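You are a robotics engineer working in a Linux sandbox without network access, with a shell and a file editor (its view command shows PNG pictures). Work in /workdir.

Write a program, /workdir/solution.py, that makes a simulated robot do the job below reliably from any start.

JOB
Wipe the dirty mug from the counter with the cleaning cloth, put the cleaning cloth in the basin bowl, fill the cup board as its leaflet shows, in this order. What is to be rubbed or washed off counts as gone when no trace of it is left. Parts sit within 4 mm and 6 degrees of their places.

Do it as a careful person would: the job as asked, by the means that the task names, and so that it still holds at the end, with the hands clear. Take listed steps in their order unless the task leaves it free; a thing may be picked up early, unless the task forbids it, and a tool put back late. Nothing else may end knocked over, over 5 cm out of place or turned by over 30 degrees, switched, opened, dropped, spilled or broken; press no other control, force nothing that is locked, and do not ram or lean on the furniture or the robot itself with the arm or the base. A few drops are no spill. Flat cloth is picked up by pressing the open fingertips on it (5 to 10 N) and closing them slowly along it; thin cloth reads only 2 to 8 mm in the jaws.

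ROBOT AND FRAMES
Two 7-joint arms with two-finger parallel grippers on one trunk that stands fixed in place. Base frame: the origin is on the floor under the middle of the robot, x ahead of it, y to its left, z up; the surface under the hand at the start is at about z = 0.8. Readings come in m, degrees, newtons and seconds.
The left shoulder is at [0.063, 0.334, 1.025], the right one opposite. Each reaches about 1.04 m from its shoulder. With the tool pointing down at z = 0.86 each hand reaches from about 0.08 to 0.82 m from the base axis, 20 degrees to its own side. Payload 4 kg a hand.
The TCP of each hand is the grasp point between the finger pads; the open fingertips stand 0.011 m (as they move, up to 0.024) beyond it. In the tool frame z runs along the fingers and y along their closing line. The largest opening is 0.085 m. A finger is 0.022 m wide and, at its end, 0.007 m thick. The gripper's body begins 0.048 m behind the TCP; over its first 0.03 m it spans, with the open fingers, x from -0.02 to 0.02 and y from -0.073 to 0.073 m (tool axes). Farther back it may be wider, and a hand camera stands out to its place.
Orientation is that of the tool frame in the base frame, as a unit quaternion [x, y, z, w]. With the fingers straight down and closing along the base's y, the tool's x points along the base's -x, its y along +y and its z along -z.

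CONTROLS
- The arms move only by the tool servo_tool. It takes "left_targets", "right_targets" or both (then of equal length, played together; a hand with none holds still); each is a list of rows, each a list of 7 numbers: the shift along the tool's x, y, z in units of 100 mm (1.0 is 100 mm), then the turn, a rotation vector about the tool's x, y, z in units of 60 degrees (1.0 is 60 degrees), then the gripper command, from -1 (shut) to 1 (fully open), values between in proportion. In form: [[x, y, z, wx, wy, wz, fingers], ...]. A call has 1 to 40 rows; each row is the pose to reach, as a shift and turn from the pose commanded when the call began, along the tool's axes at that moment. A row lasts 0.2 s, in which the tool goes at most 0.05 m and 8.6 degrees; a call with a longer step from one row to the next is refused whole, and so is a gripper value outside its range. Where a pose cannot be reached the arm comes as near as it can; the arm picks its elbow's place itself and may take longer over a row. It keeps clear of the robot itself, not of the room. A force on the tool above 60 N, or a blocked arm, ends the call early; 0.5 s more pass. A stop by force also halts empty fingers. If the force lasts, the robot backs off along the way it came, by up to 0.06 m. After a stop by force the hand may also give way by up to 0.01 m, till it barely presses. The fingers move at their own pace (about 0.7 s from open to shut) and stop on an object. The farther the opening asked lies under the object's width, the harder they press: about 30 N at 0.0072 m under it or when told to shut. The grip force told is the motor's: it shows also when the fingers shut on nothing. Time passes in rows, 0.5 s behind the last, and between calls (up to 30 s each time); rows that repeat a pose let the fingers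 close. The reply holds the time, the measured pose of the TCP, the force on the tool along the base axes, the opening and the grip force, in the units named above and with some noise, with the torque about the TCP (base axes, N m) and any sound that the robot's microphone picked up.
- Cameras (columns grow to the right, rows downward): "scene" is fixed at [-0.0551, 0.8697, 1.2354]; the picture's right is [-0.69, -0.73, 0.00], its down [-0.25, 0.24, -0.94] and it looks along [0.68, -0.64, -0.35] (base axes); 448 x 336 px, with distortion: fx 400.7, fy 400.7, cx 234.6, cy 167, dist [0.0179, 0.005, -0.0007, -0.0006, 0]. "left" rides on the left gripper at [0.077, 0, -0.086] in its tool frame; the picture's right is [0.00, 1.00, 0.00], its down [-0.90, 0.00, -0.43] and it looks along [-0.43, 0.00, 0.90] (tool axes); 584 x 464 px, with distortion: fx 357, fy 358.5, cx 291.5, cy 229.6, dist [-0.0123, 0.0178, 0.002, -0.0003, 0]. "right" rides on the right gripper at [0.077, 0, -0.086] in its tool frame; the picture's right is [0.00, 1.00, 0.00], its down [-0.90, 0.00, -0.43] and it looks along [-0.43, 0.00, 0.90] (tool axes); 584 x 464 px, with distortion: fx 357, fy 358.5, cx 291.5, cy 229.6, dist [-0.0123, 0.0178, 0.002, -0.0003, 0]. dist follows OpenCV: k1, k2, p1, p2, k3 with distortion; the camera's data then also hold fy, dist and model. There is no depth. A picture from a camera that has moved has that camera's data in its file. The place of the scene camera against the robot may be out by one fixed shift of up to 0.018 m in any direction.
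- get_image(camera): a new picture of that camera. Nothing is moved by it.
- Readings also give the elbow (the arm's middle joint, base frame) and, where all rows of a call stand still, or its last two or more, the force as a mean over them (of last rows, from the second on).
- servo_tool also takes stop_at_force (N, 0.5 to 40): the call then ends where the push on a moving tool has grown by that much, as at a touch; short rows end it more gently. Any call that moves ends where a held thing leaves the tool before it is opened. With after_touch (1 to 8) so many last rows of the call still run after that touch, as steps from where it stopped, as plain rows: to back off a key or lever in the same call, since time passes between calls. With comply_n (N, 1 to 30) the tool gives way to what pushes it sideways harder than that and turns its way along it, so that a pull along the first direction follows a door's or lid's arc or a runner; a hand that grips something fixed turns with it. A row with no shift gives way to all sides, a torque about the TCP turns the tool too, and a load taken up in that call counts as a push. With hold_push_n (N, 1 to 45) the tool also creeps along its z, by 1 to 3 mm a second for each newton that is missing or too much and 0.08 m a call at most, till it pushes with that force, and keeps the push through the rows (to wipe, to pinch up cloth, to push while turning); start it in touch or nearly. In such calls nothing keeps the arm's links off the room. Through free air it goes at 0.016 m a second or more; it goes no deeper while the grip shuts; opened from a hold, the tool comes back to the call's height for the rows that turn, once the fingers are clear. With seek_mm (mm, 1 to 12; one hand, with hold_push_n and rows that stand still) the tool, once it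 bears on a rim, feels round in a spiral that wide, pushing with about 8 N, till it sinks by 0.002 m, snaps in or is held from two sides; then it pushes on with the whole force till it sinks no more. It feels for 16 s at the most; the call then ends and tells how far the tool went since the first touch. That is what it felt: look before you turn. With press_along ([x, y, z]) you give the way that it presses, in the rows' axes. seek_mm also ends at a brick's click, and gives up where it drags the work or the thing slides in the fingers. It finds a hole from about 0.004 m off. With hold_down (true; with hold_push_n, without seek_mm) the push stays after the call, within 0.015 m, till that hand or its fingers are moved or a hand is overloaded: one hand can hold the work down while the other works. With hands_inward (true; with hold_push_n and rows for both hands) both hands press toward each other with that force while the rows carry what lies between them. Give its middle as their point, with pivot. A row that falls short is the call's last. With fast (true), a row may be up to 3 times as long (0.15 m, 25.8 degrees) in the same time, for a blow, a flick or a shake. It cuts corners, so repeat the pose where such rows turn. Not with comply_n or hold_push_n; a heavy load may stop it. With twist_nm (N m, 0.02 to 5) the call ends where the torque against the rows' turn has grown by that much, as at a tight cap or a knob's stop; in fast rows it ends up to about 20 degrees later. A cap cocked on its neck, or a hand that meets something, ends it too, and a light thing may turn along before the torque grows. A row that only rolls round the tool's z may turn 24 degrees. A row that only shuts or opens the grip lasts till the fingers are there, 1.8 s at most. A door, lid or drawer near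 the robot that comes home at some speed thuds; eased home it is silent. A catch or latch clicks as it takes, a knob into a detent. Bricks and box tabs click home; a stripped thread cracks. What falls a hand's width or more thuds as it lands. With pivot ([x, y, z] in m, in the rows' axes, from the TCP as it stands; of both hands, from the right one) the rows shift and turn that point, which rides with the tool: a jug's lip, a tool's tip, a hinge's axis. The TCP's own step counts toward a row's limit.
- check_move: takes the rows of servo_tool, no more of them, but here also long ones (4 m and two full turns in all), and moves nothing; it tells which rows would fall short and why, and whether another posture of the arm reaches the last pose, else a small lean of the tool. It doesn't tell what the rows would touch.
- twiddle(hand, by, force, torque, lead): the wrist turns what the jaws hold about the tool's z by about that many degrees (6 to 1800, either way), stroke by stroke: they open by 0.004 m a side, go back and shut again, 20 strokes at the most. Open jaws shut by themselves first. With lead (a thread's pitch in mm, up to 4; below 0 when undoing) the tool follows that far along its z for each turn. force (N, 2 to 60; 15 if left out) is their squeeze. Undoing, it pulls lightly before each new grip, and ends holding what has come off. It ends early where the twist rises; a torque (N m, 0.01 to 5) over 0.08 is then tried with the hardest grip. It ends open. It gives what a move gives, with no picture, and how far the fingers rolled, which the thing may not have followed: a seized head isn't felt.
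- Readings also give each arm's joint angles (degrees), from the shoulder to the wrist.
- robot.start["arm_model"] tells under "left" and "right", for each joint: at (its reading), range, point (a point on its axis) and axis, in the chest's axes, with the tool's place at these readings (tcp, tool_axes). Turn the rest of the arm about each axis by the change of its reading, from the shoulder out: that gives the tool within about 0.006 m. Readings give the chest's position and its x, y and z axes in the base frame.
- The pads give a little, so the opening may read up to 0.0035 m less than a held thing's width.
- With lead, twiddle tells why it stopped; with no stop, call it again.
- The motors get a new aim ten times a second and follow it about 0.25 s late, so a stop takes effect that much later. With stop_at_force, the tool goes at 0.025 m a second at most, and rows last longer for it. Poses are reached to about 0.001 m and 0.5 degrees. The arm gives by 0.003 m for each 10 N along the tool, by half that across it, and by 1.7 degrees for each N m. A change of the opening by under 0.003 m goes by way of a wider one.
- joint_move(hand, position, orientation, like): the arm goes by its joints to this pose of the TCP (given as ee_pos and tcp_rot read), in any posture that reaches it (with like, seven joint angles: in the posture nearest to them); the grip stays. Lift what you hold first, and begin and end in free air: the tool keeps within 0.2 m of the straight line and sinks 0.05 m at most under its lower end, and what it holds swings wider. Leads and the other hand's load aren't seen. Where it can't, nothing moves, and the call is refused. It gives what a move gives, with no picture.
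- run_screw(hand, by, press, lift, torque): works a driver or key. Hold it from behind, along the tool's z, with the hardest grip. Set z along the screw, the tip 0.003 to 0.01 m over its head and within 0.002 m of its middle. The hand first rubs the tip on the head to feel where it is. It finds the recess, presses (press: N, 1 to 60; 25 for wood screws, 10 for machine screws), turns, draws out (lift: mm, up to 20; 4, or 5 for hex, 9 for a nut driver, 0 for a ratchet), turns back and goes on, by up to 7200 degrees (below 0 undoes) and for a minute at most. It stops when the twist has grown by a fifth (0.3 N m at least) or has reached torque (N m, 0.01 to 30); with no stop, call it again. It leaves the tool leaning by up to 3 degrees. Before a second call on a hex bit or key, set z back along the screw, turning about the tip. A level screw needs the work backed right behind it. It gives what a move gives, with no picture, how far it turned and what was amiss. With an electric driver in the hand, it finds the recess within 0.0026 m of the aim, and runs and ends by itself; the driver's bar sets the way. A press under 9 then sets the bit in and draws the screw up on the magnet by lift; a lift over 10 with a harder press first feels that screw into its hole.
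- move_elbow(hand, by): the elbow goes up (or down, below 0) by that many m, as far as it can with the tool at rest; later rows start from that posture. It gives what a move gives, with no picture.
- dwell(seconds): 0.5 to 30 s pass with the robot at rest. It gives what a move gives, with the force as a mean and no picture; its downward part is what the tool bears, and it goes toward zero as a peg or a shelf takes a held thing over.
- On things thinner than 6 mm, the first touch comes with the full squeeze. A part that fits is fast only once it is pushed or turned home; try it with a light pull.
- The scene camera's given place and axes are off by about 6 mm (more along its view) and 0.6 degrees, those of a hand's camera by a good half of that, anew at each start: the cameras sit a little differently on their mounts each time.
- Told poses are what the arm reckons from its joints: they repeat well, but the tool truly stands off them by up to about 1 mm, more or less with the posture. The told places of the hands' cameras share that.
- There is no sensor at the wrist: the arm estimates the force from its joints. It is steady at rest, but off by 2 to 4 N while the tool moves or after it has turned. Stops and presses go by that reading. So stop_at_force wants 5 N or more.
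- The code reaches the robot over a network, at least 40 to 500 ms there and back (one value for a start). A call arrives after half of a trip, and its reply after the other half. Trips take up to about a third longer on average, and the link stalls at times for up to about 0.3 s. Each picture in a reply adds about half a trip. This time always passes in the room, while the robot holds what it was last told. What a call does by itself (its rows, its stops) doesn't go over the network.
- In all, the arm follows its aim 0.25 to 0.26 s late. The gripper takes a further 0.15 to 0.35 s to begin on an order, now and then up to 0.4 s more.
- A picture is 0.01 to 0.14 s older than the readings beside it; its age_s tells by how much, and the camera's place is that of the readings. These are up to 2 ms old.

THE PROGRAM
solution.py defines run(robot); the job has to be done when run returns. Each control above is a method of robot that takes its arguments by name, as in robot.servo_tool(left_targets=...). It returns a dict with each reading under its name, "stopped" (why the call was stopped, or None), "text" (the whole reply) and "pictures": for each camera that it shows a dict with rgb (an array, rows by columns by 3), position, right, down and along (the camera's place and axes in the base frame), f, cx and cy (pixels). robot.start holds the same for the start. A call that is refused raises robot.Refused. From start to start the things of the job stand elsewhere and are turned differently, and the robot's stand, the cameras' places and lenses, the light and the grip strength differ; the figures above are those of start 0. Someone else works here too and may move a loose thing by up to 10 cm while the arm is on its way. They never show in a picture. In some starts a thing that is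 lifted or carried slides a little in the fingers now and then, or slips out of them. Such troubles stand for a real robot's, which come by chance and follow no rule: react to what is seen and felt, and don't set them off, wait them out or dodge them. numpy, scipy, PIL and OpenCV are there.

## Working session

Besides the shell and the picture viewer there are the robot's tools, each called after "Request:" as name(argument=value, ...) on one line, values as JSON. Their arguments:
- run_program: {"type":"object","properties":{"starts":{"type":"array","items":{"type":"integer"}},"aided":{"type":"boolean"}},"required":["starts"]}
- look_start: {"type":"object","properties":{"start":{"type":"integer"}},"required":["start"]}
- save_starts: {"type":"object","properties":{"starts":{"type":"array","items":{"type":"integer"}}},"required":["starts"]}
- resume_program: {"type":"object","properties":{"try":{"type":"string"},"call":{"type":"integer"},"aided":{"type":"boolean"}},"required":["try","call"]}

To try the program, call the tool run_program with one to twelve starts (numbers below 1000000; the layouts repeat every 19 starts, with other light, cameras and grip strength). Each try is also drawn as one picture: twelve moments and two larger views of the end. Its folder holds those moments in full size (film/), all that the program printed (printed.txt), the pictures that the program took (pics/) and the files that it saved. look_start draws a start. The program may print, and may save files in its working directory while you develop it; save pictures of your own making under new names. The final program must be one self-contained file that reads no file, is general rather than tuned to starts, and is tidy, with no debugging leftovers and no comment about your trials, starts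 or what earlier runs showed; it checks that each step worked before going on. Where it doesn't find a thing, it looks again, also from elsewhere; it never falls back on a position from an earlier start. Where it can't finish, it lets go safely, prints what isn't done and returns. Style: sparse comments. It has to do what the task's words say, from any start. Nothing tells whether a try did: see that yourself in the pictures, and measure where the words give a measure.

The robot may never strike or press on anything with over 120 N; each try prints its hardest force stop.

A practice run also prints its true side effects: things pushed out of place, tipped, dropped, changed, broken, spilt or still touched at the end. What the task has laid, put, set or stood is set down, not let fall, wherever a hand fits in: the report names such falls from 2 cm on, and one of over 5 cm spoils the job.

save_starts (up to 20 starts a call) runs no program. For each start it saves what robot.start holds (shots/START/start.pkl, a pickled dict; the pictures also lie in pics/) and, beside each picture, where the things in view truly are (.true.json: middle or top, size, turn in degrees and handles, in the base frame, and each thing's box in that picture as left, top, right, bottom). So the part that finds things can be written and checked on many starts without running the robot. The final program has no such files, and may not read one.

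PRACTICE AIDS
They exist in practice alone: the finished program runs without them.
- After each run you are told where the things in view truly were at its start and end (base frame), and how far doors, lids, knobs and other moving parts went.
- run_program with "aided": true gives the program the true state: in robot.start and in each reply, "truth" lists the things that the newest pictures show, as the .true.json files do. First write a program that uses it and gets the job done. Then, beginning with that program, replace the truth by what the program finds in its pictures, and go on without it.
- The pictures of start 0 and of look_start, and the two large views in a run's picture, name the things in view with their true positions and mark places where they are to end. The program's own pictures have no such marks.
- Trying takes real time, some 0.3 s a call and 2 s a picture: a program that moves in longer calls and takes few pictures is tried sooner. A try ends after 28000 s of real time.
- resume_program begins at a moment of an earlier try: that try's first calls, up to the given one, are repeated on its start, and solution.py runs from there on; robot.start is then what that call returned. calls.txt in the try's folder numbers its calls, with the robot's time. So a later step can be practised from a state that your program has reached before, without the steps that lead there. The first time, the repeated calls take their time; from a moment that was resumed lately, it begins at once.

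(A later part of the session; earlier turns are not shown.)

```bash
cd /workdir; cat dev/p1_motion.py dev/p2_plan.py
```

```text
"""Wipe the dirty mug, lay the cloth in the basin and fill the cup board.

A pose is [x, y, z, yaw, tilt, cant]: the TCP, the bearing of the hand's camera side, the lean of
the fingers toward that side and their lean along the closing line.
"""
from contextlib import suppress
from dataclasses import dataclass
from functools import cached_property
from itertools import cycle

import cv2
import numpy as np
from scipy import ndimage
from scipy.optimize import least_squares
from scipy.spatial.transform import Rotation

COUNTER = 0.8
UP = np.array([0.0, 0.0, 1.0])
OPEN = 0.085
FINGERTIP, PAD_HALF = 0.024, 0.011
WRIST, UPPER_ARM, FOREARM = 0.31, 0.421, 0.314
LENS = np.array([0.077, 0.0, -0.086])


class Failed(Exception):
    pass


def wrap(angle):
    return (angle + 180.0) % 360.0 - 180.0


def heading(angle):
    angle = np.radians(angle)
    return np.stack([np.cos(angle), np.sin(angle), np.zeros_like(angle)], -1)


def bearing(vector):
    return np.degrees(np.arctan2(vector[..., 1], vector[..., 0]))


def length(vector):
    return np.linalg.norm(vector, axis=-1)


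def apart(a, b):
    return length(np.asarray(a)[..., :2] - np.asarray(b)[..., :2])


def pose_at(point, yaw, tilt=0.0, cant=0.0):
    return np.array([*point, yaw, tilt, cant], float)


def shifted(pose, shift):
    out = np.array(pose, float)
    out[..., :3] += shift
    return out


def at_height(pose, z):
    out = np.array(pose, float)
    out[..., 2] = z
    return out


def axes(pose):
    angles = pose[..., [3, 5, 4]] * [1, 1, -1]
    return Rotation.from_euler("ZXY", angles, degrees=True).as_matrix() * [1, -1, -1]


def lens_at(point, yaw, tilt):
    pose = pose_at(point, yaw, tilt)
    return shifted(pose, -axes(pose) @ LENS)


def between(a, b, step, turn=8.2):
    count = int(np.ceil(max(length((b - a)[:3]) / step, length((b - a)[3:]) / turn, 1)))
    return np.linspace(a, b, count + 1)[1:]


class Hand:
    def __init__(self, robot, name):
        self.robot, self.name, self.reply = robot, name, robot.start
        self.side = 1 if name == "left" else -1
        shoulder = robot.start["arm_model"][name]["point"][1]
        self.shoulder = robot.start["chest position"] + shoulder @ np.array(robot.start["chest axes"])
        self.home = pose_at([0.45, 0.58 * self.side, 1.12], 20 * self.side, 15)
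        self.aim = self.measured()
        self.opening = OPEN
        self.mount = np.zeros(6)
        self.sidesteps = cycle((0.0, 0.03, -0.03))

    def read(self, key):
        return np.array(self.reply[f"{self.name}_{key}"], float)

    @property
    def gap(self):
        return float(self.read("finger_gap"))

    @property
    def holds(self):
        return self.opening == 0 and self.gap > 0.0012 and self.read("grip_force") > 4

    def measured(self):
        turned = Rotation.from_quat(self.read("tcp_rot")).as_matrix() * [1, -1, -1]
        yaw, cant, tilt = Rotation.from_matrix(turned).as_euler("ZXY", degrees=True)
        return self.unwound(pose_at(self.read("ee_pos"), yaw, -tilt, cant))

    def outward(self, point):
        return bearing(np.asarray(point)[..., :2] - self.shoulder[:2])

    def unwound(self, pose):
        """The same pose with its yaw within half a turn of the arm's own bearing."""
        out, ahead = np.array(pose, float), self.outward(pose)
        out[..., 3] = ahead + wrap(out[..., 3] - ahead)
        return out

    def wrist(self, pose):
        return pose[..., :3] - WRIST * axes(pose)[..., 2] - self.shoulder

    def within_reach(self, pose):
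        span = length(self.wrist(pose))[..., None]
        return shifted(pose, self.wrist(pose) * [1, 1, 0] * (np.clip(span, 0.28, 0.71) / span - 1))

    def strain(self, pose):
        """0 for an easy pose, up to a few near the arm's limits, infinite beyond them."""
        fingers, wrist = axes(pose)[..., 2], self.wrist(pose)
        span, ahead = length(wrist), bearing(wrist)
        bend = np.arccos(np.clip((span ** 2 + FOREARM ** 2 - UPPER_ARM ** 2) / (2 * span * FOREARM), -1, 1))
        slope = (np.arcsin(wrist[..., 2] / span) - bend)[..., None]
        forearm = heading(ahead) * np.cos(slope) + UP * np.sin(slope)
        flex = np.degrees(np.arccos(np.clip((forearm * fingers).sum(-1), -1, 1)))
        twist = np.abs(wrap(pose[..., 3] - ahead))
        parts = np.maximum([(span - 0.66) / 0.062, (0.33 - span) / 0.065, (flex - 100) / 14, (twist - 90) / 65], 0)
        return np.where(parts.max(0) > 1, np.inf, (parts ** 2).sum(0))

    def path(self, ways, step=0.045, turn=8.2):
        """Poses with their openings; a way is a pose to go to or, as a number, an opening from there on."""
        pose, opening, path = self.aim, self.opening, []
        for way, following in zip(ways, [*ways[1:], 0.0]):
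            if np.ndim(way):
                path += [(p, opening) for p in between(pose, self.unwound(way), step, turn)]
                pose = path[-1][0]
            else:
                opening = way
                if not np.ndim(following):
                    path.append((pose, opening))
        return path

    def move(self, *ways, step=0.045, turn=8.2, **options):
        """Follows the ways and tells whether the hand got to their end."""
        path = self.path(ways, step, turn)
        while path:
            count = 1
            while count < min(40, len(path)) and length((path[count][0] - self.aim)[3:]) < 170:
                count += 1
            part, path = path[:count], path[count:]
            frame = axes(self.aim)
            rows = [[*(pose - self.aim)[:3] @ frame * 10,
                     *Rotation.from_matrix(frame.T @ axes(pose)).as_rotvec(degrees=True) / 60,
                     2 * opening / OPEN - 1] for pose, opening in part]
            self.reply = self.robot.servo_tool(**{f"{self.name}_targets": np.array(rows).tolist()}, **options)
            goal, self.opening = part[-1]
            if not self.settle(goal, "hold_push_n" in options):
                return False
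        return True

    def go(self, *ways, **options):
        if not self.move(*ways, **options):
            raise Failed(f"the {self.name} hand stopped short ({self.reply['stopped'] or 'out of reach'})")

    def settle(self, goal, crept=False):
        here = self.measured()
        here[3] = goal[3] + wrap(here[3] - goal[3]) if abs(wrap(here[3] - goal[3])) < 30 else here[3]
        there = length((here - goal)[:3]) < 0.012 and length((here - goal)[3:]) < 6
        self.aim = goal if there and not crept and not self.reply["stopped"] else here
        return (there or crept) and not self.reply["stopped"]

    def grip(self, opening):
        self.move(opening)
        return self.gap

    def unfold(self, pose):
        """Goes to a pose in free air with the elbow up and the wrist in the middle of its range."""
        ahead = self.outward(pose)
        posture = [-self.side * ahead, 0, 0, 100, 0, 55, self.side * wrap(ahead - pose[3])]
        try:
            self.reply = self.robot.joint_move(
                hand=self.name, position=pose[:3].tolist(), like=[float(angle) for angle in posture],
                orientation=Rotation.from_matrix(axes(pose)).as_quat().tolist())
            return self.settle(self.unwound(pose))
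        except self.robot.Refused:
            wound = self.outward(self.aim) - self.side * self.read("joint angles")[6]
            self.aim[3] = wound + wrap(self.aim[3] - wound)
            return self.move(pose)


@dataclass(frozen=True)
class Kind:
    """A vessel's measures, how deep its rim is pinched (bite) and how well it has to show (clarity)."""

    name: str
    radius: float
    floor: float
    height: float
    wall: float
    cant: float
    bite: float
    clarity: float
    handle: float = 0.0


COASTER = Kind("coaster", 0.046, 0.043, 0.017, 0.0017, 0.0, 0.0105, 0.36)
CREAM_MUG = Kind("cream mug", 0.0465, 0.0345, 0.088, 0.0035, 6.4, 0.03, 0.28, 0.084)
GREY_MUG = Kind("grey mug", 0.0453, 0.0335, 0.087, 0.0035, 6.0, 0.03, 0.28, 0.083)
CLEAR_GLASS = Kind("clear glass", 0.0373, 0.0285, 0.085, 0.0018, 5.4, 0.03, 0.21)
SMOKED_GLASS = Kind("smoked glass", 0.0394, 0.0315, 0.087, 0.0018, 4.5, 0.03, 0.25)
MUGS, GLASSES = (GREY_MUG, CREAM_MUG), (SMOKED_GLASS, CLEAR_GLASS)  # the darker one first
HANDLE_BAR = np.array([[0.053, 0.07], [0.057, 0.07], [0.061, 0.069], [0.065, 0.067], [0.069, 0.064], [0.073, 0.06]])

BOARD_HALF, BOARD_TOP = np.array([0.13, 0.14]), COUNTER + 0.02
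RECESSES = np.array([[-0.0675, 0.079], [0.0675, 0.079], [-0.0675, -0.056], [0.0675, -0.056]])
RECESS_RADIUS, RECESS_DEPTH, CORK = 0.048, 0.006, 0.004
LABELS = (CREAM_MUG, GREY_MUG, CLEAR_GLASS, SMOKED_GLASS)
BASIN_MIDDLE, BASIN_HALF, BASIN_TOP = np.array([0.035, 0.0]), np.array([0.225, 0.25]), COUNTER + 0.125
BOWL_FLOOR, BOWL_HALF, TAP_TOP = COUNTER + 0.028, np.array([0.07, 0.17]), COUNTER + 0.33
PLUG, PLUG_RADIUS, TOWEL, TRAY = np.array([0.04, 0.0, 0.003]), 0.03, 0.33, 0.003
PINCH_OPENING, CLOSE, WIPE_HEIGHT = 0.03, 0.17, 0.062
CLOTH_MIDDLE, CLOTH_CLEAR = COUNTER + 0.015, COUNTER + 0.32

# Balls in the tool frame, as x, y, z and radius.
HAND_BALLS = np.array(
    [[0, side * y, z, r] for side in (1, -1) for y, z, r in
     ((0.017, 0.012, 0.013), (0.022, -0.008, 0.014), (0.032, -0.03, 0.018), (0.047, -0.06, 0.022))]
    + [[0, 0, -z, 0.047] for z in (0.1, 0.15, 0.2, 0.25, 0.31)]
    + [[0.08, y, -0.1, 0.028] for y in (-0.015, 0.015)])


@dataclass(eq=False)
class Thing:
    kind: Kind
    at: np.ndarray
    yaw: float = 0.0
    sunk: float = None  # the bearing of its low side, if it stands askew
    slid: bool = False

    @property
    def top(self):
        return self.at + UP * self.kind.height

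    def discs(self):
        """Its outline from above, as distance along the handle and radius."""
        reach = self.kind.handle
        return [(0.0, self.kind.radius)] + [(reach - back, 0.008) for back in (0.008, 0.022) if reach]


@dataclass
class Board:
    at: np.ndarray
    yaw: float

    def point(self, spot):
        spot = np.asarray(spot, float)
        return self.at + spot[..., :1] * heading(self.yaw) + spot[..., 1:] * heading(self.yaw + 90)

    def spot(self, point):
        return (point - self.at) @ heading(self.yaw + np.array([0.0, 90.0])).T

    def beyond(self, point):
        return (np.abs(self.spot(point)) - BOARD_HALF).max(-1)

    def seat(self, kind, index):
        return self.point(RECESSES[index]) + UP * (CORK * (kind is not COASTER) - RECESS_DEPTH)


class Room:
    """What stands where, and how far a hand or a carried thing keeps off it."""

    def __init__(self):
        self.things, self.bare = [], None
        self.bowl = self.board = self.cloth = None

    @property
    def cups(self):
        return [thing for thing in self.things if thing.kind is not COASTER]

    @property
    def worktop(self):
        """The middle of the counter in front of the basin."""
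        return np.array([self.bowl[0] - 0.39, self.bowl[1], COUNTER])

    def move_board(self, board):
        for thing in self.things:
            if self.board.beyond(thing.at) < 0:
                thing.at = at_height(board.point(self.board.spot(thing.at)), thing.at[2])
                thing.yaw += board.yaw - self.board.yaw
        self.board = board

    def stand(self, thing, point):
        seat = min((self.board.seat(thing.kind, index) for index in range(4)), key=lambda seat: apart(seat, point))
        ground = BOARD_TOP if self.board.beyond(point) < 0 else COUNTER + TRAY * (thing.kind is COASTER)
        thing.at = at_height(point, seat[2] if apart(seat, point) < 0.012 else ground)

    def neighbour(self, thing, points):
        """How far it is from each point to the nearest other thing."""
        return np.min([apart(points, other.at) + 0.03 * (other.kind is COASTER)
                       for other in self.things if other is not thing], axis=0)

    def free_spots(self, thing):
        return self.bare[(self.neighbour(thing, self.bare) > 0.125) & (self.board.beyond(self.bare) > 0.06)]

    def in_bowl(self, point):
        return (np.abs(point - self.bowl)[..., :2] < BOWL_HALF).all(-1)

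    def off_basin(self, points):
        outside = np.abs(points[..., :2] - self.bowl[:2] - BASIN_MIDDLE) - BASIN_HALF + 0.05
        return length(np.maximum(outside, 0)) - 0.05

    def gap(self, points, across, below, skip):
        def off(aside, top):
            return np.maximum(aside - across, points[..., 2] - below - top)

        if self.bowl is None:
            return points[..., 2] - below - BASIN_TOP
        x, y, z = np.moveaxis(points - at_height(self.bowl, COUNTER), -1, 0)
        basin = off(self.off_basin(points), BASIN_TOP)
        leaflet = off(np.maximum(0.5 * z - 0.03 - x, BASIN_HALF[1] - y), TAP_TOP)
        gaps = [basin, leaflet, off(np.maximum(0.04 - x, y - BASIN_HALF[1]), TAP_TOP)]
        for thing in self.things:
            if thing is not skip:
                gaps += [off(apart(points, thing.at + out * heading(thing.yaw)) - radius, thing.top[2])
                         for out, radius in thing.discs()]
        return np.min(gaps, axis=0)

    def hand_gap(self, poses, skip=None):
        points = poses[..., None, :3] + HAND_BALLS[:, :3] @ np.swapaxes(axes(poses), -1, -2)
        return self.gap(points, HAND_BALLS[:, 3], HAND_BALLS[:, 3], skip).min(-1)

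    def thing_gap(self, thing, feet, yaws):
        return np.min([self.gap(feet + out * heading(yaws), radius, 0.0, thing)
                       for out, radius in thing.discs()], axis=0)


def pinch_pose(kind, foot, yaw, side, tilt):
    """The pose that pinches the rim, with the thing's middle to the left (side 1) or right of the hand."""
    yaw = np.asarray(yaw, float)
    pose = np.zeros(yaw.shape + (6,))
    pose[..., 3], pose[..., 4], pose[..., 5] = yaw, tilt, side * kind.cant
    depth = kind.bite * 2 / 3
    radius = kind.radius - kind.wall / 2 - depth * np.tan(np.radians(kind.cant)) - PAD_HALF ** 2 / (4 * kind.radius)
    corner = PAD_HALF * abs(np.sin(np.radians(tilt)))
    contact = foot + UP * (kind.height - depth + corner) - side * radius * heading(yaw + 90)
    pose[..., :3] = contact - axes(pose)[..., 2] * (FINGERTIP + depth - kind.bite)
    return pose


@dataclass
class Plan:
    cost: float
    hand: Hand
    take: np.ndarray
    put: np.ndarray
    route: np.ndarray = None


def pinch_costs(room, hand, thing, foot, yaws, side, tilt):
    poses = pinch_pose(thing.kind, foot, yaws, side, tilt)
    gap = room.hand_gap(poses, thing)
    cost = hand.strain(poses) + hand.strain(shifted(poses, UP * 0.05))
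    return poses, cost + np.where(gap < 0.002, np.inf, 3 * np.maximum(1 - gap / 0.025, 0) ** 2)


def plan_carry(room, hand, thing, foot, yaw, extra=0.0, start=None):
    """The easiest rim pinch that takes a thing to a place, or None."""
    start, kind, best = start or thing, thing.kind, None
    yaws = start.yaw + np.arange(0.0, 360.0, 7.5)
    for side in (1, -1):
        for tilt in (0, 8, 14, 20, 27):
            takes, take_cost = pinch_costs(room, hand, thing, start.at, yaws, side, tilt)
            puts, put_cost = pinch_costs(room, hand, thing, foot, yaws + yaw - start.yaw, side, tilt)
            takes, puts = hand.unwound(takes), hand.unwound(puts)
            take_cost += np.abs(takes[:, 3] - hand.outward(start.at)) / 400
            if start.sunk is not None:
                take_cost += np.abs(wrap(yaws - side * 90 - start.sunk)) / 10
            cost = take_cost[:, None] + put_cost + np.abs(takes[:, 3:4] - puts[:, 3]) / 300
            cost += extra + tilt / 15 + 2 * (kind is COASTER and tilt > 15)
            if kind is not COASTER:  # a cup that comes loose ahead of the fingers is pushed over by them
                cost += 1.5 * np.maximum(heading((takes[:, 3:4] + puts[:, 3]) / 2 + side * 90) @ (foot - start.at), 0)
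            if kind.handle:
                off_handle = np.abs(wrap(yaws - side * 90 - start.yaw)) > 40
                cost[~np.diag(off_handle)] = np.inf
            i, j = np.unravel_index(cost.argmin(), cost.shape)
            if cost[i, j] < (best.cost if best else np.inf):
                best = Plan(cost[i, j], hand, takes[i], puts[j])
    return best


def carried(thing, take, poses):
    """Where a thing that was pinched at `take` is, and how it is turned, with the hand at these poses."""
    arm, turned = thing.at - take[:3], poses[..., 3] - take[3]
    return poses[..., :3] + UP * arm[2] + length(arm[:2]) * heading(bearing(arm) + turned), wrap(thing.yaw + turned)


def plan_route(room, thing, plan):
    """Poses that carry a thing round the others, as low and as straight as can be, or None."""
    start, end = (np.hstack([carried(thing, plan.take, pose)[0], pose[3:]]) for pose in (plan.take, plan.put))
    detours = np.vstack([np.zeros(3), *(out * heading(np.arange(0.0, 360.0, 22.5)) for out in (0.06, 0.13, 0.21))])

    def stretch(a, b):
        feet = between(a, b, 0.01, 2.7)
        least = np.interp(room.board.beyond(feet[:, :3]), [0.05, 0.11], [BOARD_TOP + 0.042, COUNTER + 0.048])
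        feet[:, 2] = np.maximum(least, COUNTER + height)
        return shifted(feet, feet[:, :3] - carried(thing, plan.take, feet)[0])

    def passes(a, b):
        poses = stretch(a, b)
        feet, yaws = carried(thing, plan.take, poses)
        gap = np.minimum(room.thing_gap(thing, feet, yaws), room.hand_gap(poses, thing))
        away = [apart(feet, tip) + np.abs(poses[:, 3] - tip[3]) / 1000 for tip in (start, end)]
        needed = np.minimum(margin, 0.25 * np.minimum(*away) - 0.002)
        return (gap > needed).all() and np.isfinite(plan.hand.strain(poses)).all()

    for height, margin in ((0.0, 0.015), (0.0, 0.006), (0.11, 0.012), (0.135, 0.005)):
        outs, ins = ([via for via in (shifted(tip, d) for d in detours) if passes(tip, via)] for tip in (start, end))
        pairs = [(a, b) for a in outs for b in ins]
        for a, b in sorted(pairs, key=lambda p: apart(start, p[0]) + 0.9 * apart(*p) + apart(p[1], end))[:600]:
            if passes(a, b):
                legs = zip([start, start, a, b], [start, a, b, end])
                return np.vstack([stretch(*leg)[::-2][::-1] for leg in legs])
    return None


def easiest(room, thing, plans):
    """The easiest of these plans for which there is a route, or None."""
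    for plan in sorted(filter(None, plans), key=lambda plan: plan.cost)[:6]:
        plan.route = plan_route(room, thing, plan)
        if plan.route is not None:
            return plan
    return None


def plan_leg(room, left, right, thing, foot, yaw):
    """The next carry toward a place that the left hand reaches: straight there, or to a handier spot."""
    direct = easiest(room, thing, [plan_carry(room, left, thing, foot, yaw)])
    if direct and (direct.cost < 3 or room.board.beyond(thing.at) < 0):
        return direct
    plans, spots = [direct], room.free_spots(thing)
    handy = (left.shoulder + right.shoulder) / 2 + [0.4, -0.08, 0.0]
    for spot in spots[np.argsort(apart(spots, handy) - np.minimum(room.neighbour(thing, spots), 0.17))][:9:4]:
        for turned in np.arange(0.0, 360.0, 30.0) if thing.kind.handle else [thing.yaw]:
            onward = plan_carry(room, left, thing, foot, yaw, start=Thing(thing.kind, spot, turned))
            if onward:
                plans += [plan_carry(room, hand, thing, spot, turned, onward.cost + 2) for hand in (left, right)]
    return easiest(room, thing, plans)


def handle_poses(foot, yaw):
    """Over a mug's handle and on it, with the hand and its camera leaning away from the mug."""
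    pose = np.zeros(np.shape(foot)[:-1] + (6,))
    pose[..., :3], pose[..., 3:] = foot + 0.075 * heading(yaw) + 0.062 * UP, [yaw, -30, 0]
    return shifted(pose, -0.06 * axes(pose)[..., 2]), pose


def wiping_cost(room, left, right, mug, feet, yaw):
    """How awkward it is to hold a mug there with the left hand while the right one works in it."""
    over, hold = handle_poses(feet, yaw)
    gap = room.hand_gap(hold, mug)
    inside = np.concatenate([feet + UP * WIPE_HEIGHT, np.zeros_like(feet)], -1)
    cost = left.strain(over) + left.strain(hold) + right.strain(inside) + right.strain(at_height(inside, CLOTH_CLEAR))
    cost += 3 * np.maximum(1 - gap / 0.03, 0) + 40 * np.maximum(0.16 - room.neighbour(mug, feet), 0)
    return cost + np.where((gap < 0.003) | (wrap(yaw) < 35), np.inf, abs(wrap(yaw - 100)) / 45)


def plan_wiping_place(room, left, right, mug):
    """A carry to a place that will do even if the mug comes to stand a little otherwise."""
    spots, yaws = np.vstack([mug.at, room.free_spots(mug)]), np.arange(45.0, 101.0, 5.0)
    errors = [(0.006 * heading(angle), turn) for angle in (0.0, 90.0, 180.0, 270.0) for turn in (-4, 4)]
    costs = np.max([[wiping_cost(room, left, right, mug, spots + shift, yaw + turn) for yaw in yaws]
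                    for shift, turn in errors], axis=0) + 4 * apart(spots, mug.at)
    best = zip(*np.unravel_index(np.argsort(costs, axis=None)[:24:2], costs.shape))
    return easiest(room, mug, [plan_carry(room, hand, mug, spots[j], yaws[i], 2 * costs[i, j])
                               for i, j in best for hand in (left, right) if not hand.holds])


def plan_aside(room, left, right, cup):
    """A carry that takes a cup out of the part of the counter where both hands work."""
    spots = room.free_spots(cup)
    costs = np.abs(apart(spots, left.shoulder) - 0.95) - 5 * np.minimum(room.neighbour(cup, spots), 0.17)
    return easiest(room, cup, [plan_carry(room, right, cup, spots[index], yaw, 10 * costs[index])
                               for index in np.argsort(costs)[:12:3] for yaw in (cup.yaw, -90.0, 0.0)])


def handle_gaps(room, board, turn=0.0):
    """How far the mugs' handles would keep off the basin and the leaflet."""
    bare = Room()
    bare.bowl = room.bowl
    return [bare.thing_gap(Thing(kind, board.at), board.seat(kind, index), board.yaw + turn)
            for index, kind in enumerate(LABELS) if kind.handle]


def yaw_on_board(room, thing):
    """Handles point to the right of whoever reads the labels, or as nearly so as there is room for."""
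    if not thing.kind.handle:
        return thing.yaw
    turns = np.array(sorted(range(-90, 91, 2), key=abs))
    fits = handle_gaps(room, room.board, turns)[LABELS.index(thing.kind)] > 0
    return room.board.yaw + turns[fits.argmax()]


def plan_slide(room, hand, slid):
    """The least shift of the board that makes room for the handles and keeps it near its place."""
    shifts = np.mgrid[-0.02:0.001:0.004, 0:0.046:0.001, 0:1].reshape(3, -1).T
    board = Board(room.board.at + shifts, room.board.yaw)
    farthest = np.max([apart(board.point(recess), hand.shoulder) for recess in RECESSES], axis=0)
    cost = 100 * np.maximum(0.009 - np.min(handle_gaps(room, board), axis=0), 0)
    cost += 3 * np.maximum(farthest - 0.73, 0) + length(shifts) + 1000 * (length(shifts + slid) > 0.045)
    return shifts[cost.argmin()]


def plan_look(room, hand, point, height, turn=0.0, handle=None):
    """A pose with the camera right over a point, or as nearly so as the arm allows."""
    ahead = hand.outward(point)
    options = np.array([(back, swing, tilt) for back in (0.0, -0.04, 0.04, 0.08, 0.14)
                        for swing in range(-75, 76, 25) for tilt in (4, 11, 18, 25, 33, 42)])
    poses = np.array([lens_at(point + UP * height - back * heading(ahead), ahead + turn + swing, tilt)
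                      for back, swing, tilt in options])
    cost = hand.strain(poses) + np.abs(options - [0, 0, 20]) @ [100, 1 / 120, 1 / 25]
    cost += 50 * (room.hand_gap(poses) < 0.025)
    if handle is not None:
        cost += 2 * (np.abs(np.abs(wrap(handle - poses[:, 3])) - 125) < 30)
    return poses[cost.argmin()] if cost.min() < 50 else None


def plan_reach(room, hand, point, tilt):
    """An easy pose at a point, with the fingers closing across the counter."""
    options = np.array([(yaw, lean) for yaw in range(-60, 61, 15) for lean in range(0, 66, 5)])
    poses = np.array([pose_at(point, yaw, lean) for yaw, lean in options])
    cost = hand.strain(poses) + np.abs(options - [0, tilt]) @ [1 / 60, 1 / 40] + 5 * (room.hand_gap(poses) < 0.025)
    return poses[cost.argmin()]
```

```bash
cd /workdir; cat dev/p3_vision.py
```

```text
DIRECTIONS, CIRCLE = np.arange(0.0, 180.0, 10.0), np.arange(2.0, 360.0, 5.0)
LIFTS = (-0.0055, 0.0, 0.0055)


def grid(middle, half, step):
    x, y = (np.arange(-n, n + 1) * step for n in np.round(np.broadcast_to(half, 2) / step))
    return middle + np.stack(np.broadcast_arrays(x[:, None], y, 0.0), -1)


def polar(middle, radii, angles=CIRCLE):
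    return middle + np.asarray(radii)[:, None] * heading(angles)[:, None]


def peak(scores):
    return np.unravel_index(np.argmax(scores), np.shape(scores))


def tones(rgb):
    """Brightness and warmth, on a scale on which the grain is about even."""
    red, green, blue = np.moveaxis(np.log(rgb + 20), -1, 0)
    return np.stack([(red + green + blue) / 3, (red - blue) / 3], -1)


def seat(picture, mount):
    """The true place and axes of a camera that sits on its hand a little otherwise than it is told to."""
    told = np.array([picture[key] for key in ("right", "down", "along")], float)
    return picture["position"] + mount[:3] @ told, Rotation.from_rotvec(mount[3:]).as_matrix() @ told


def take_view(hand):
    pose, half = hand.measured(), hand.gap / 2
    tip = FINGERTIP - 7 * half ** 2
    finger = [(half - 0.004, tip + 0.002), (half + 0.012, tip + 0.002),
              (half - 0.004, tip - 0.06), (half + 0.036, tip - 0.06)]
    knuckle = [(half + 0.03, tip - 0.04), (0.08, -0.06), (0.01, -0.06), (half, tip - 0.04)]
    parts = np.array([[[x, side * y, z] for y, z in part for x in (-0.014, 0.014)]
                      for part in (finger, knuckle) for side in (1, -1)])
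    picture = hand.robot.get_image(camera=hand.name)["pictures"][hand.name]
    return View(picture, hand.mount, pose[:3] + parts @ axes(pose).T)


class View:
    """A hand camera's picture, to be read at points of the room."""

    def __init__(self, picture, mount, fingers):
        self.picture, self.mount, self.fingers = picture, mount, fingers
        self.lens, self.frame = seat(picture, mount)
        self.rgb = np.asarray(picture["rgb"], np.float32)
        self.clear = np.full(self.rgb.shape[:2], 255, np.uint8)
        for part in fingers:
            self.hide(part)
        self.past_fingers = self.clear.copy()

    def project(self, points):
        picture, local = self.picture, (points - self.lens) @ self.frame.T
        x, y = np.moveaxis(local[..., :2] / np.maximum(local[..., 2:], 0.01), -1, 0)
        k1, k2, p1, p2, k3 = picture["dist"]
        square = np.minimum(x * x + y * y, 1.5)
        stretch = 1 + square * (k1 + square * (k2 + square * k3)) + 2 * (p1 * y + p2 * x)
        return np.stack([picture["f"] * (x * stretch + p2 * square) + picture["cx"],
                         picture["fy"] * (y * stretch + p1 * square) + picture["cy"]], -1)

    def read(self, image, points):
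        return cv2.remap(image, self.project(points).astype(np.float32), None, cv2.INTER_LINEAR)

    def colours(self, points):
        return self.read(self.rgb, points)

    def sees(self, points):
        return self.read(self.clear, points) == 255

    def hide(self, points):
        cv2.fillConvexPoly(self.clear, cv2.convexHull(self.project(points).reshape(-1, 2).astype(np.int32)), 0)

    def hide_things(self, things):
        for thing in things:
            self.hide(np.array([polar(end, [thing.kind.radius + 0.008]) for end in (thing.at, thing.top)]))
        return self

    @cached_property
    def plan_view(self):
        """The picture that the camera would take looking straight down: its corner's slopes and its pixels."""
        step = 1 / self.picture["f"]
        points = grid(self.lens - UP, 1.3, 10 * step)
        seen = points[self.sees(points)]
        points = grid((seen.min(0) + seen.max(0)) / 2, np.ptp(seen[:, :2], axis=0) / 2 + 10 * step, step)
        return (points[0, 0] - self.lens)[:2], self.project(points).astype(np.float32)

    def from_above(self, image):
        return cv2.remap(image, self.plan_view[1], None, cv2.INTER_LINEAR)

    @cached_property
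    def edges(self):
        """For each direction, how clearly a sharp edge lies across it, from 0 to 255 whatever its contrast."""
        seen = ndimage.binary_erosion(self.from_above(self.past_fingers) == 255, iterations=6)
        image, spots, energy = tones(self.from_above(self.rgb)), grid(np.zeros(3), 11, 1.0), []
        for angle in DIRECTIONS:
            across, along = spots @ heading(angle), spots @ heading(angle + 90)
            slope = cv2.filter2D(image, -1, across * np.exp(-0.5 * (across / 1.2) ** 2 - 0.5 * (along / 5) ** 2))
            energy.append(slope[..., 0] ** 2 + slope[..., 1] ** 2)
        grain = np.median([layer[seen][::7] for layer in energy[::3]]) + 1e-9
        edges = np.empty((len(energy), *seen.shape), np.uint8)
        for index, layer in enumerate(energy):
            sharp = np.maximum(layer - 0.8 * cv2.GaussianBlur(layer * seen, (0, 0), 5), 0) * seen
            edges[index] = 255 * sharp / (layer + 4 * (energy[index - len(energy) // 2] + grain))
        return edges

    def in_plan(self, points):
        slopes = (points[..., :2] - self.lens[:2]) / (self.lens[2] - points[..., 2:])
        return (slopes - self.plan_view[0]) * self.picture["f"]

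    def edge_at(self, points, normals):
        layers = np.broadcast_to(np.round(normals / 10) % len(DIRECTIONS), points.shape[:-1])
        where = [layers, *np.moveaxis(self.in_plan(points), -1, 0)]
        return ndimage.map_coordinates(self.edges, where, np.float32, order=1) / 255

    def rings(self, middles, radii):
        """For a level ring round each point: the mean edge on it, and the share of it that is in sight."""
        scale = self.picture["f"] / (self.lens[2] - middles[0, 0, 2])
        shifts = np.round(polar(0, radii)[..., :2] * scale).astype(int)
        reach, (rows, columns) = np.abs(shifts).max(), self.edges.shape[1:]
        clear = np.pad(self.from_above(self.clear) == 255, reach)
        edges = np.pad(self.edges, ((0, 0), (reach, reach), (reach, reach))) * clear
        total = np.zeros((2, rows, columns), np.float32)
        for angle, spots in zip(CIRCLE, shifts + reach):
            windows = [np.s_[i:i + rows, j:j + columns] for i, j in spots]
            layer = edges[round(angle / 10) % len(DIRECTIONS)]
            total[0] += np.maximum(layer[windows[0]], layer[windows[-1]])
            total[1] += clear[windows[0]]
        total[0] /= 255
        where = self.in_plan(middles)[..., ::-1].astype(np.float32)
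        return np.maximum([cv2.remap(part, where, None, cv2.INTER_CUBIC) for part in total], 0) / len(CIRCLE)


def ring_scores(views, middles, *radii):
    edge, sight = sum(view.rings(middles, radii) for view in views)
    return edge / (sight + 0.2)


def vessel_scores(views, kind, feet):
    """How well rim and floor show over each point, at the best of the heights by which it may be out."""
    return np.max([0.65 * ring_scores(views, feet + UP * (lift + kind.height), kind.radius, kind.radius - kind.wall)
                   + 0.35 * ring_scores(views, feet + UP * (lift + CORK), kind.floor) for lift in LIFTS], axis=0)


def find_bowl(view, near, within):
    """The middle of the basin's floor, from the round plug in it."""
    spots = grid(near + PLUG, within, 0.001)
    scores = ring_scores([view], spots, PLUG_RADIUS)
    return spots[peak(scores)] - PLUG, scores.max()


def board_outline():
    """Points on the edges of the board and its recesses, with the directions across these edges."""
    spots = [middle + RECESS_RADIUS * heading(CIRCLE[::2])[:, :2] for middle in RECESSES]
    normals = [CIRCLE[::2]] * len(RECESSES)
    for angle in (0.0, 90.0, 180.0, 270.0):
        spots.append((heading(angle) + np.linspace(-0.9, 0.9, 36)[:, None] * heading(angle + 90))[:, :2] * BOARD_HALF)
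        normals.append(np.full(36, angle))
    return np.vstack(spots), np.hstack(normals)


def board_edges(view, board, within):
    """The clearest edge near each point of the outline, how clear it is, and whether it is in sight."""
    spots, normals = board_outline()
    offsets = np.linspace(-within, within, 41)
    points = polar(board.point(spots)[:, None], offsets, normals + board.yaw)
    edges = view.edge_at(points, normals[:, None] + board.yaw) * (1 - 0.5 * (offsets / within) ** 2)
    seen = view.sees(points).all(1)
    return points[np.arange(len(points)), edges.argmax(1)], seen * edges.max(1), seen


def fit_board(views, board, within, calibrate=False):
    """The board's pose that fits the views best and, if asked for, how the camera sits on the hand."""
    spots, normals = board_outline()
    slack = np.array([0.003] * 3 + [0.005] * 3)
    sightings = [board_edges(view, board, within) for view in views]

    def unpack(values):
        mount = values[3:] * slack if calibrate else views[0].mount
        return Board(board.at + values[:3] * [0.004, 0.004, 0], board.yaw + values[2]), mount

    def errors(values):
        guess, mount = unpack(values)
        out = [values]
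        for view, (points, clarity, _) in zip(views, sightings):
            lens, frame = seat(view.picture, mount)
            rays = (points - view.lens) @ view.frame.T @ frame
            hits = lens + rays * (BOARD_TOP - lens[2]) / rays[:, 2:]
            off = ((hits - guess.point(spots)) * heading(normals + guess.yaw)).sum(1)
            out.append(0.25 * clarity * (clarity > 0.3) * np.arcsinh(off / 0.0003))
        return np.hstack(out)

    start = [0, 0, 0, *(views[0].mount / slack if calibrate else [])]
    return unpack(least_squares(errors, start).x)


def calibrate_on_board(views, board):
    for within in (0.011, 0.004, 0.002):
        board, mount = fit_board(views, board, within, calibrate=True)
        views = [View(view.picture, mount, view.fingers) for view in views]
    return board, mount


def track_board(view, board):
    """The board's pose close to the known one, and how far the picture speaks for it (above 0) or against it."""
    for within in (0.005, 0.002):
        board = fit_board([view], board, within)[0]
    _, clarity, seen = board_edges(view, board, 0.001)
    return board, (clarity[seen] - 0.3).sum()


def find_board(view, near, within, yaws):
    step, margin = 0.003, 66
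    spots, (outline, normals) = grid(near, within + margin * step, step / 3), board_outline()
    edges = [ndimage.maximum_filter(view.edge_at(spots, angle), 5)[::3, ::3] for angle in DIRECTIONS]
    size, scores = len(edges[0]) - 2 * margin, []
    for yaw in yaws:
        corners = np.round(Board(np.zeros(3), yaw).point(outline) / step).astype(int) + margin
        layers = np.round((normals + yaw) / 10).astype(int) % len(DIRECTIONS)
        scores.append(sum(edges[layer][i:i + size, j:j + size] for (i, j, _), layer in zip(corners, layers)))
    turn, i, j = peak(scores)
    return track_board(view, Board(spots[::3, ::3][i + margin, j + margin], wrap(yaws[turn])))


def find_things(room, views, families, known):
    """One thing of each family in a hand's overviews, the clearest first, where nothing else stands."""
    feet, families, found = grid(room.worktop, (0.26, 0.75), 0.0015), list(families), []
    for view in views:
        view.hide(room.board.point((BOARD_HALF + 0.005) * [[1, 1], [1, -1], [-1, 1], [-1, -1]]))
    while families:
        views = [view.hide_things(known + found) for view in views]
        kinds = list(set(sum(families, ())))
        scores = np.array([vessel_scores(views, kind, feet) for kind in kinds])
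        for thing in known + found:
            scores[:, apart(feet, thing.at) < 0.072] = 0
        index, *spot = peak(scores)
        print("DBG found", kinds[index].name, scores.max())
        if scores.max() < kinds[index].clarity:
            raise Failed(f"a {kinds[index].name.split()[-1]} is not to be seen")
        found.append(Thing(kinds[index], feet[tuple(spot)].copy()))
        families.remove(next(family for family in families if kinds[index] in family))
    return found


def tell_apart(views, cups):
    for family in (MUGS, GLASSES):
        pair = [cup for cup in cups if cup.kind in family]
        pair.sort(key=lambda cup: shade(min(views, key=lambda view: apart(view.lens, cup.at)), cup))
        pair[0].kind, pair[1].kind = family


def shade(view, thing):
    """How bright a vessel's inside is against what lies round it."""
    inside, outside = (view.colours(polar(thing.top, thing.kind.radius + offsets)).sum(-1)
                       for offsets in (np.linspace(-0.032, -0.004, 10), np.array([0.004, 0.008])))
    return np.median(inside) / (np.percentile(outside, 65) + 1)


def find_vessel(room, view, thing, within):
    """Where a thing stands near its known place, and how well it shows."""
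    kind, feet = thing.kind, grid(thing.at, within, 0.001)
    scores = vessel_scores([view], kind, feet) + 0.04 * (apart(feet, thing.at) < 0.012)
    for other in room.things:
        if other is not thing and (other.kind is COASTER) == (kind is COASTER):
            scores[apart(feet, other.at) < 0.06] = 0
    for recess in empty_recesses(view, room.board) if kind is COASTER else []:
        scores[apart(feet, recess) < 0.015] = 0
    return feet[peak(scores)].copy(), scores.max()


def empty_recesses(view, board):
    """A recess is as wide as a coaster, but lighter than its cork."""
    seats = [board.seat(COASTER, index) for index in range(len(RECESSES))]
    return [point for point in seats if shade(view, Thing(COASTER, point)) > 0.82]


def centre_vessel(view, thing):
    kind, feet = thing.kind, grid(thing.at, 0.004, 0.00025)

    def ring(height, least, most):
        return np.max([view.edge_at(feet[..., None, :] + UP * height + radius * heading(CIRCLE), CIRCLE).mean(-1)
                       for radius in np.arange(least, most, 0.0005)], axis=0)

    rim = ring(kind.height, kind.radius - kind.wall, kind.radius + 0.0012)
    return feet[peak(ring(CORK, kind.floor - 0.001, kind.floor + 0.0022) + rim / 2)].copy()


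def find_low_side(view, cup):
    """The way in which a cup's rim stands aside from its floor, or None if it stands upright."""
    floors = grid(cup.at + UP * CORK, 0.03, 0.001)
    scores = np.max([ring_scores([view], floors + UP * lift, cup.kind.floor) for lift in (0.0, 0.008)], axis=0)
    floor = floors[peak(scores + 0.05 * (apart(floors, cup.at) < 0.005))]
    return bearing(cup.at - floor) if apart(cup.at, floor) > 0.0055 else None


def has_slid(view, cup):
    """Whether the rim of a held cup is gone from where it was pinched, or shows better farther down."""
    kind, scores = cup.kind, []
    for drop in np.arange(-0.009, 0.031, 0.003):
        rim = polar(cup.top - UP * drop, [kind.radius, kind.radius - kind.wall])
        edges = view.edge_at(grid(0, 0.004, 0.0005)[:, :, None, None] + rim, CIRCLE[:, None]).max(-1)
        scores.append(edges[..., view.sees(rim)[:, 0]].mean(-1).max())
    return max(scores[:8]) < max(0.8 * max(scores[8:]), kind.clarity * (kind in MUGS))


def find_handle(room, view, mug):
    yaws = np.arange(-180.0, 180.0, 0.5)
    bar = polar(mug.at, HANDLE_BAR[:, 0], yaws) + UP * HANDLE_BAR[:, 1:]
    sides = [np.max([view.edge_at(bar + side * half * heading(yaws + 90)[:, None], yaws[:, None] + 90).mean(1)
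                     for half in (0.0055, 0.006, 0.0065)], axis=0) for side in (1, -1)]
    scores = ndimage.gaussian_filter1d(np.sqrt((sides[0] + 0.05) * (sides[1] + 0.05)), 1, mode="wrap")
    scores[room.gap(bar[:, 3], 0.0, 0.0, mug) < 0] = 0
    return yaws[scores.argmax()]


def find_cloth(room, view, near, within):
    """The middle of a dull, crumpled patch in the bowl or on the counter, and how creased it is."""
    spots = grid(near, within, 0.002)
    seen = ndimage.binary_erosion(view.sees(spots), iterations=4)
    light = tones(view.read(cv2.GaussianBlur(view.rgb, (0, 0), 1), spots))[..., 0]
    dull = seen & (np.abs(light - np.percentile(light, 75) + 0.5) < 0.35)
    slope = ndimage.gaussian_filter(light, 1, (1, 0)) + 1j * ndimage.gaussian_filter(light, 1, (0, 1))
    folds = dull * slope ** 2 / (np.abs(slope) ** 2 + 0.012 ** 2)
    creased = ndimage.gaussian_filter(np.abs(folds), 11) - np.abs(ndimage.gaussian_filter(folds, 11))
    creased *= room.in_bowl(spots) | (room.off_basin(spots) > 0.02)
    patches = ndimage.label(creased >= 0.4 * creased.max())[0]
    return spots[patches == patches[peak(creased)]].mean(0), creased.max()


def bare_counter(room, views):
    """Points of the counter with nothing flat lying on them, far enough from its edge to stand a cup on."""
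    spots, votes = grid(room.worktop, (0.26, 0.75), 0.005), 0
    for view in views:
        seen = view.hide_things(room.cups).sees(spots)
        tone = tones(view.read(cv2.GaussianBlur(view.rgb, (0, 0), 2), spots))
        bright = tone[..., 0] > np.percentile(tone[seen, 0], 50)
        usual = (np.abs(tone - np.median(tone[seen & bright], axis=0)) < [0.33, 0.045]).all(-1)
        votes += seen * (usual - 0.5)
    bare = votes > 0
    counter = (bare.mean(1, keepdims=True) > 0.2) & (spots[..., 0] < room.bowl[0] - TOWEL)
    for cup in room.cups:
        bare |= apart(spots, cup.at) < np.where(votes == 0, 0.085, cup.kind.radius)
    bare = ndimage.binary_closing(bare, np.ones((7, 7))) & counter
    return spots[::3, ::3][ndimage.distance_transform_edt(bare, 0.005)[::3, ::3] > 0.05]


def stain(view, mug):
    """How much browner the inside of a mug is than the light in the room, from about 0 to 1."""
    wall = polar(mug.at, np.linspace(0.035, 0.039, 12)) + UP * np.linspace(0.025, 0.06, 12)[:, None]
    mouth = wall + (view.lens - wall) * (mug.top - wall)[..., 2:] / (view.lens - wall)[..., 2:]
    seen = view.sees(wall) & (apart(mouth, mug.at) < mug.kind.radius - 0.009)
    if not seen.any():
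        raise Failed("the inside of the mug is not in sight")
    red, _, blue = view.colours(wall)[seen].mean(0) / np.percentile(view.rgb, 75, axis=(0, 1))
    return (red - blue) / (red + 0.04)
```

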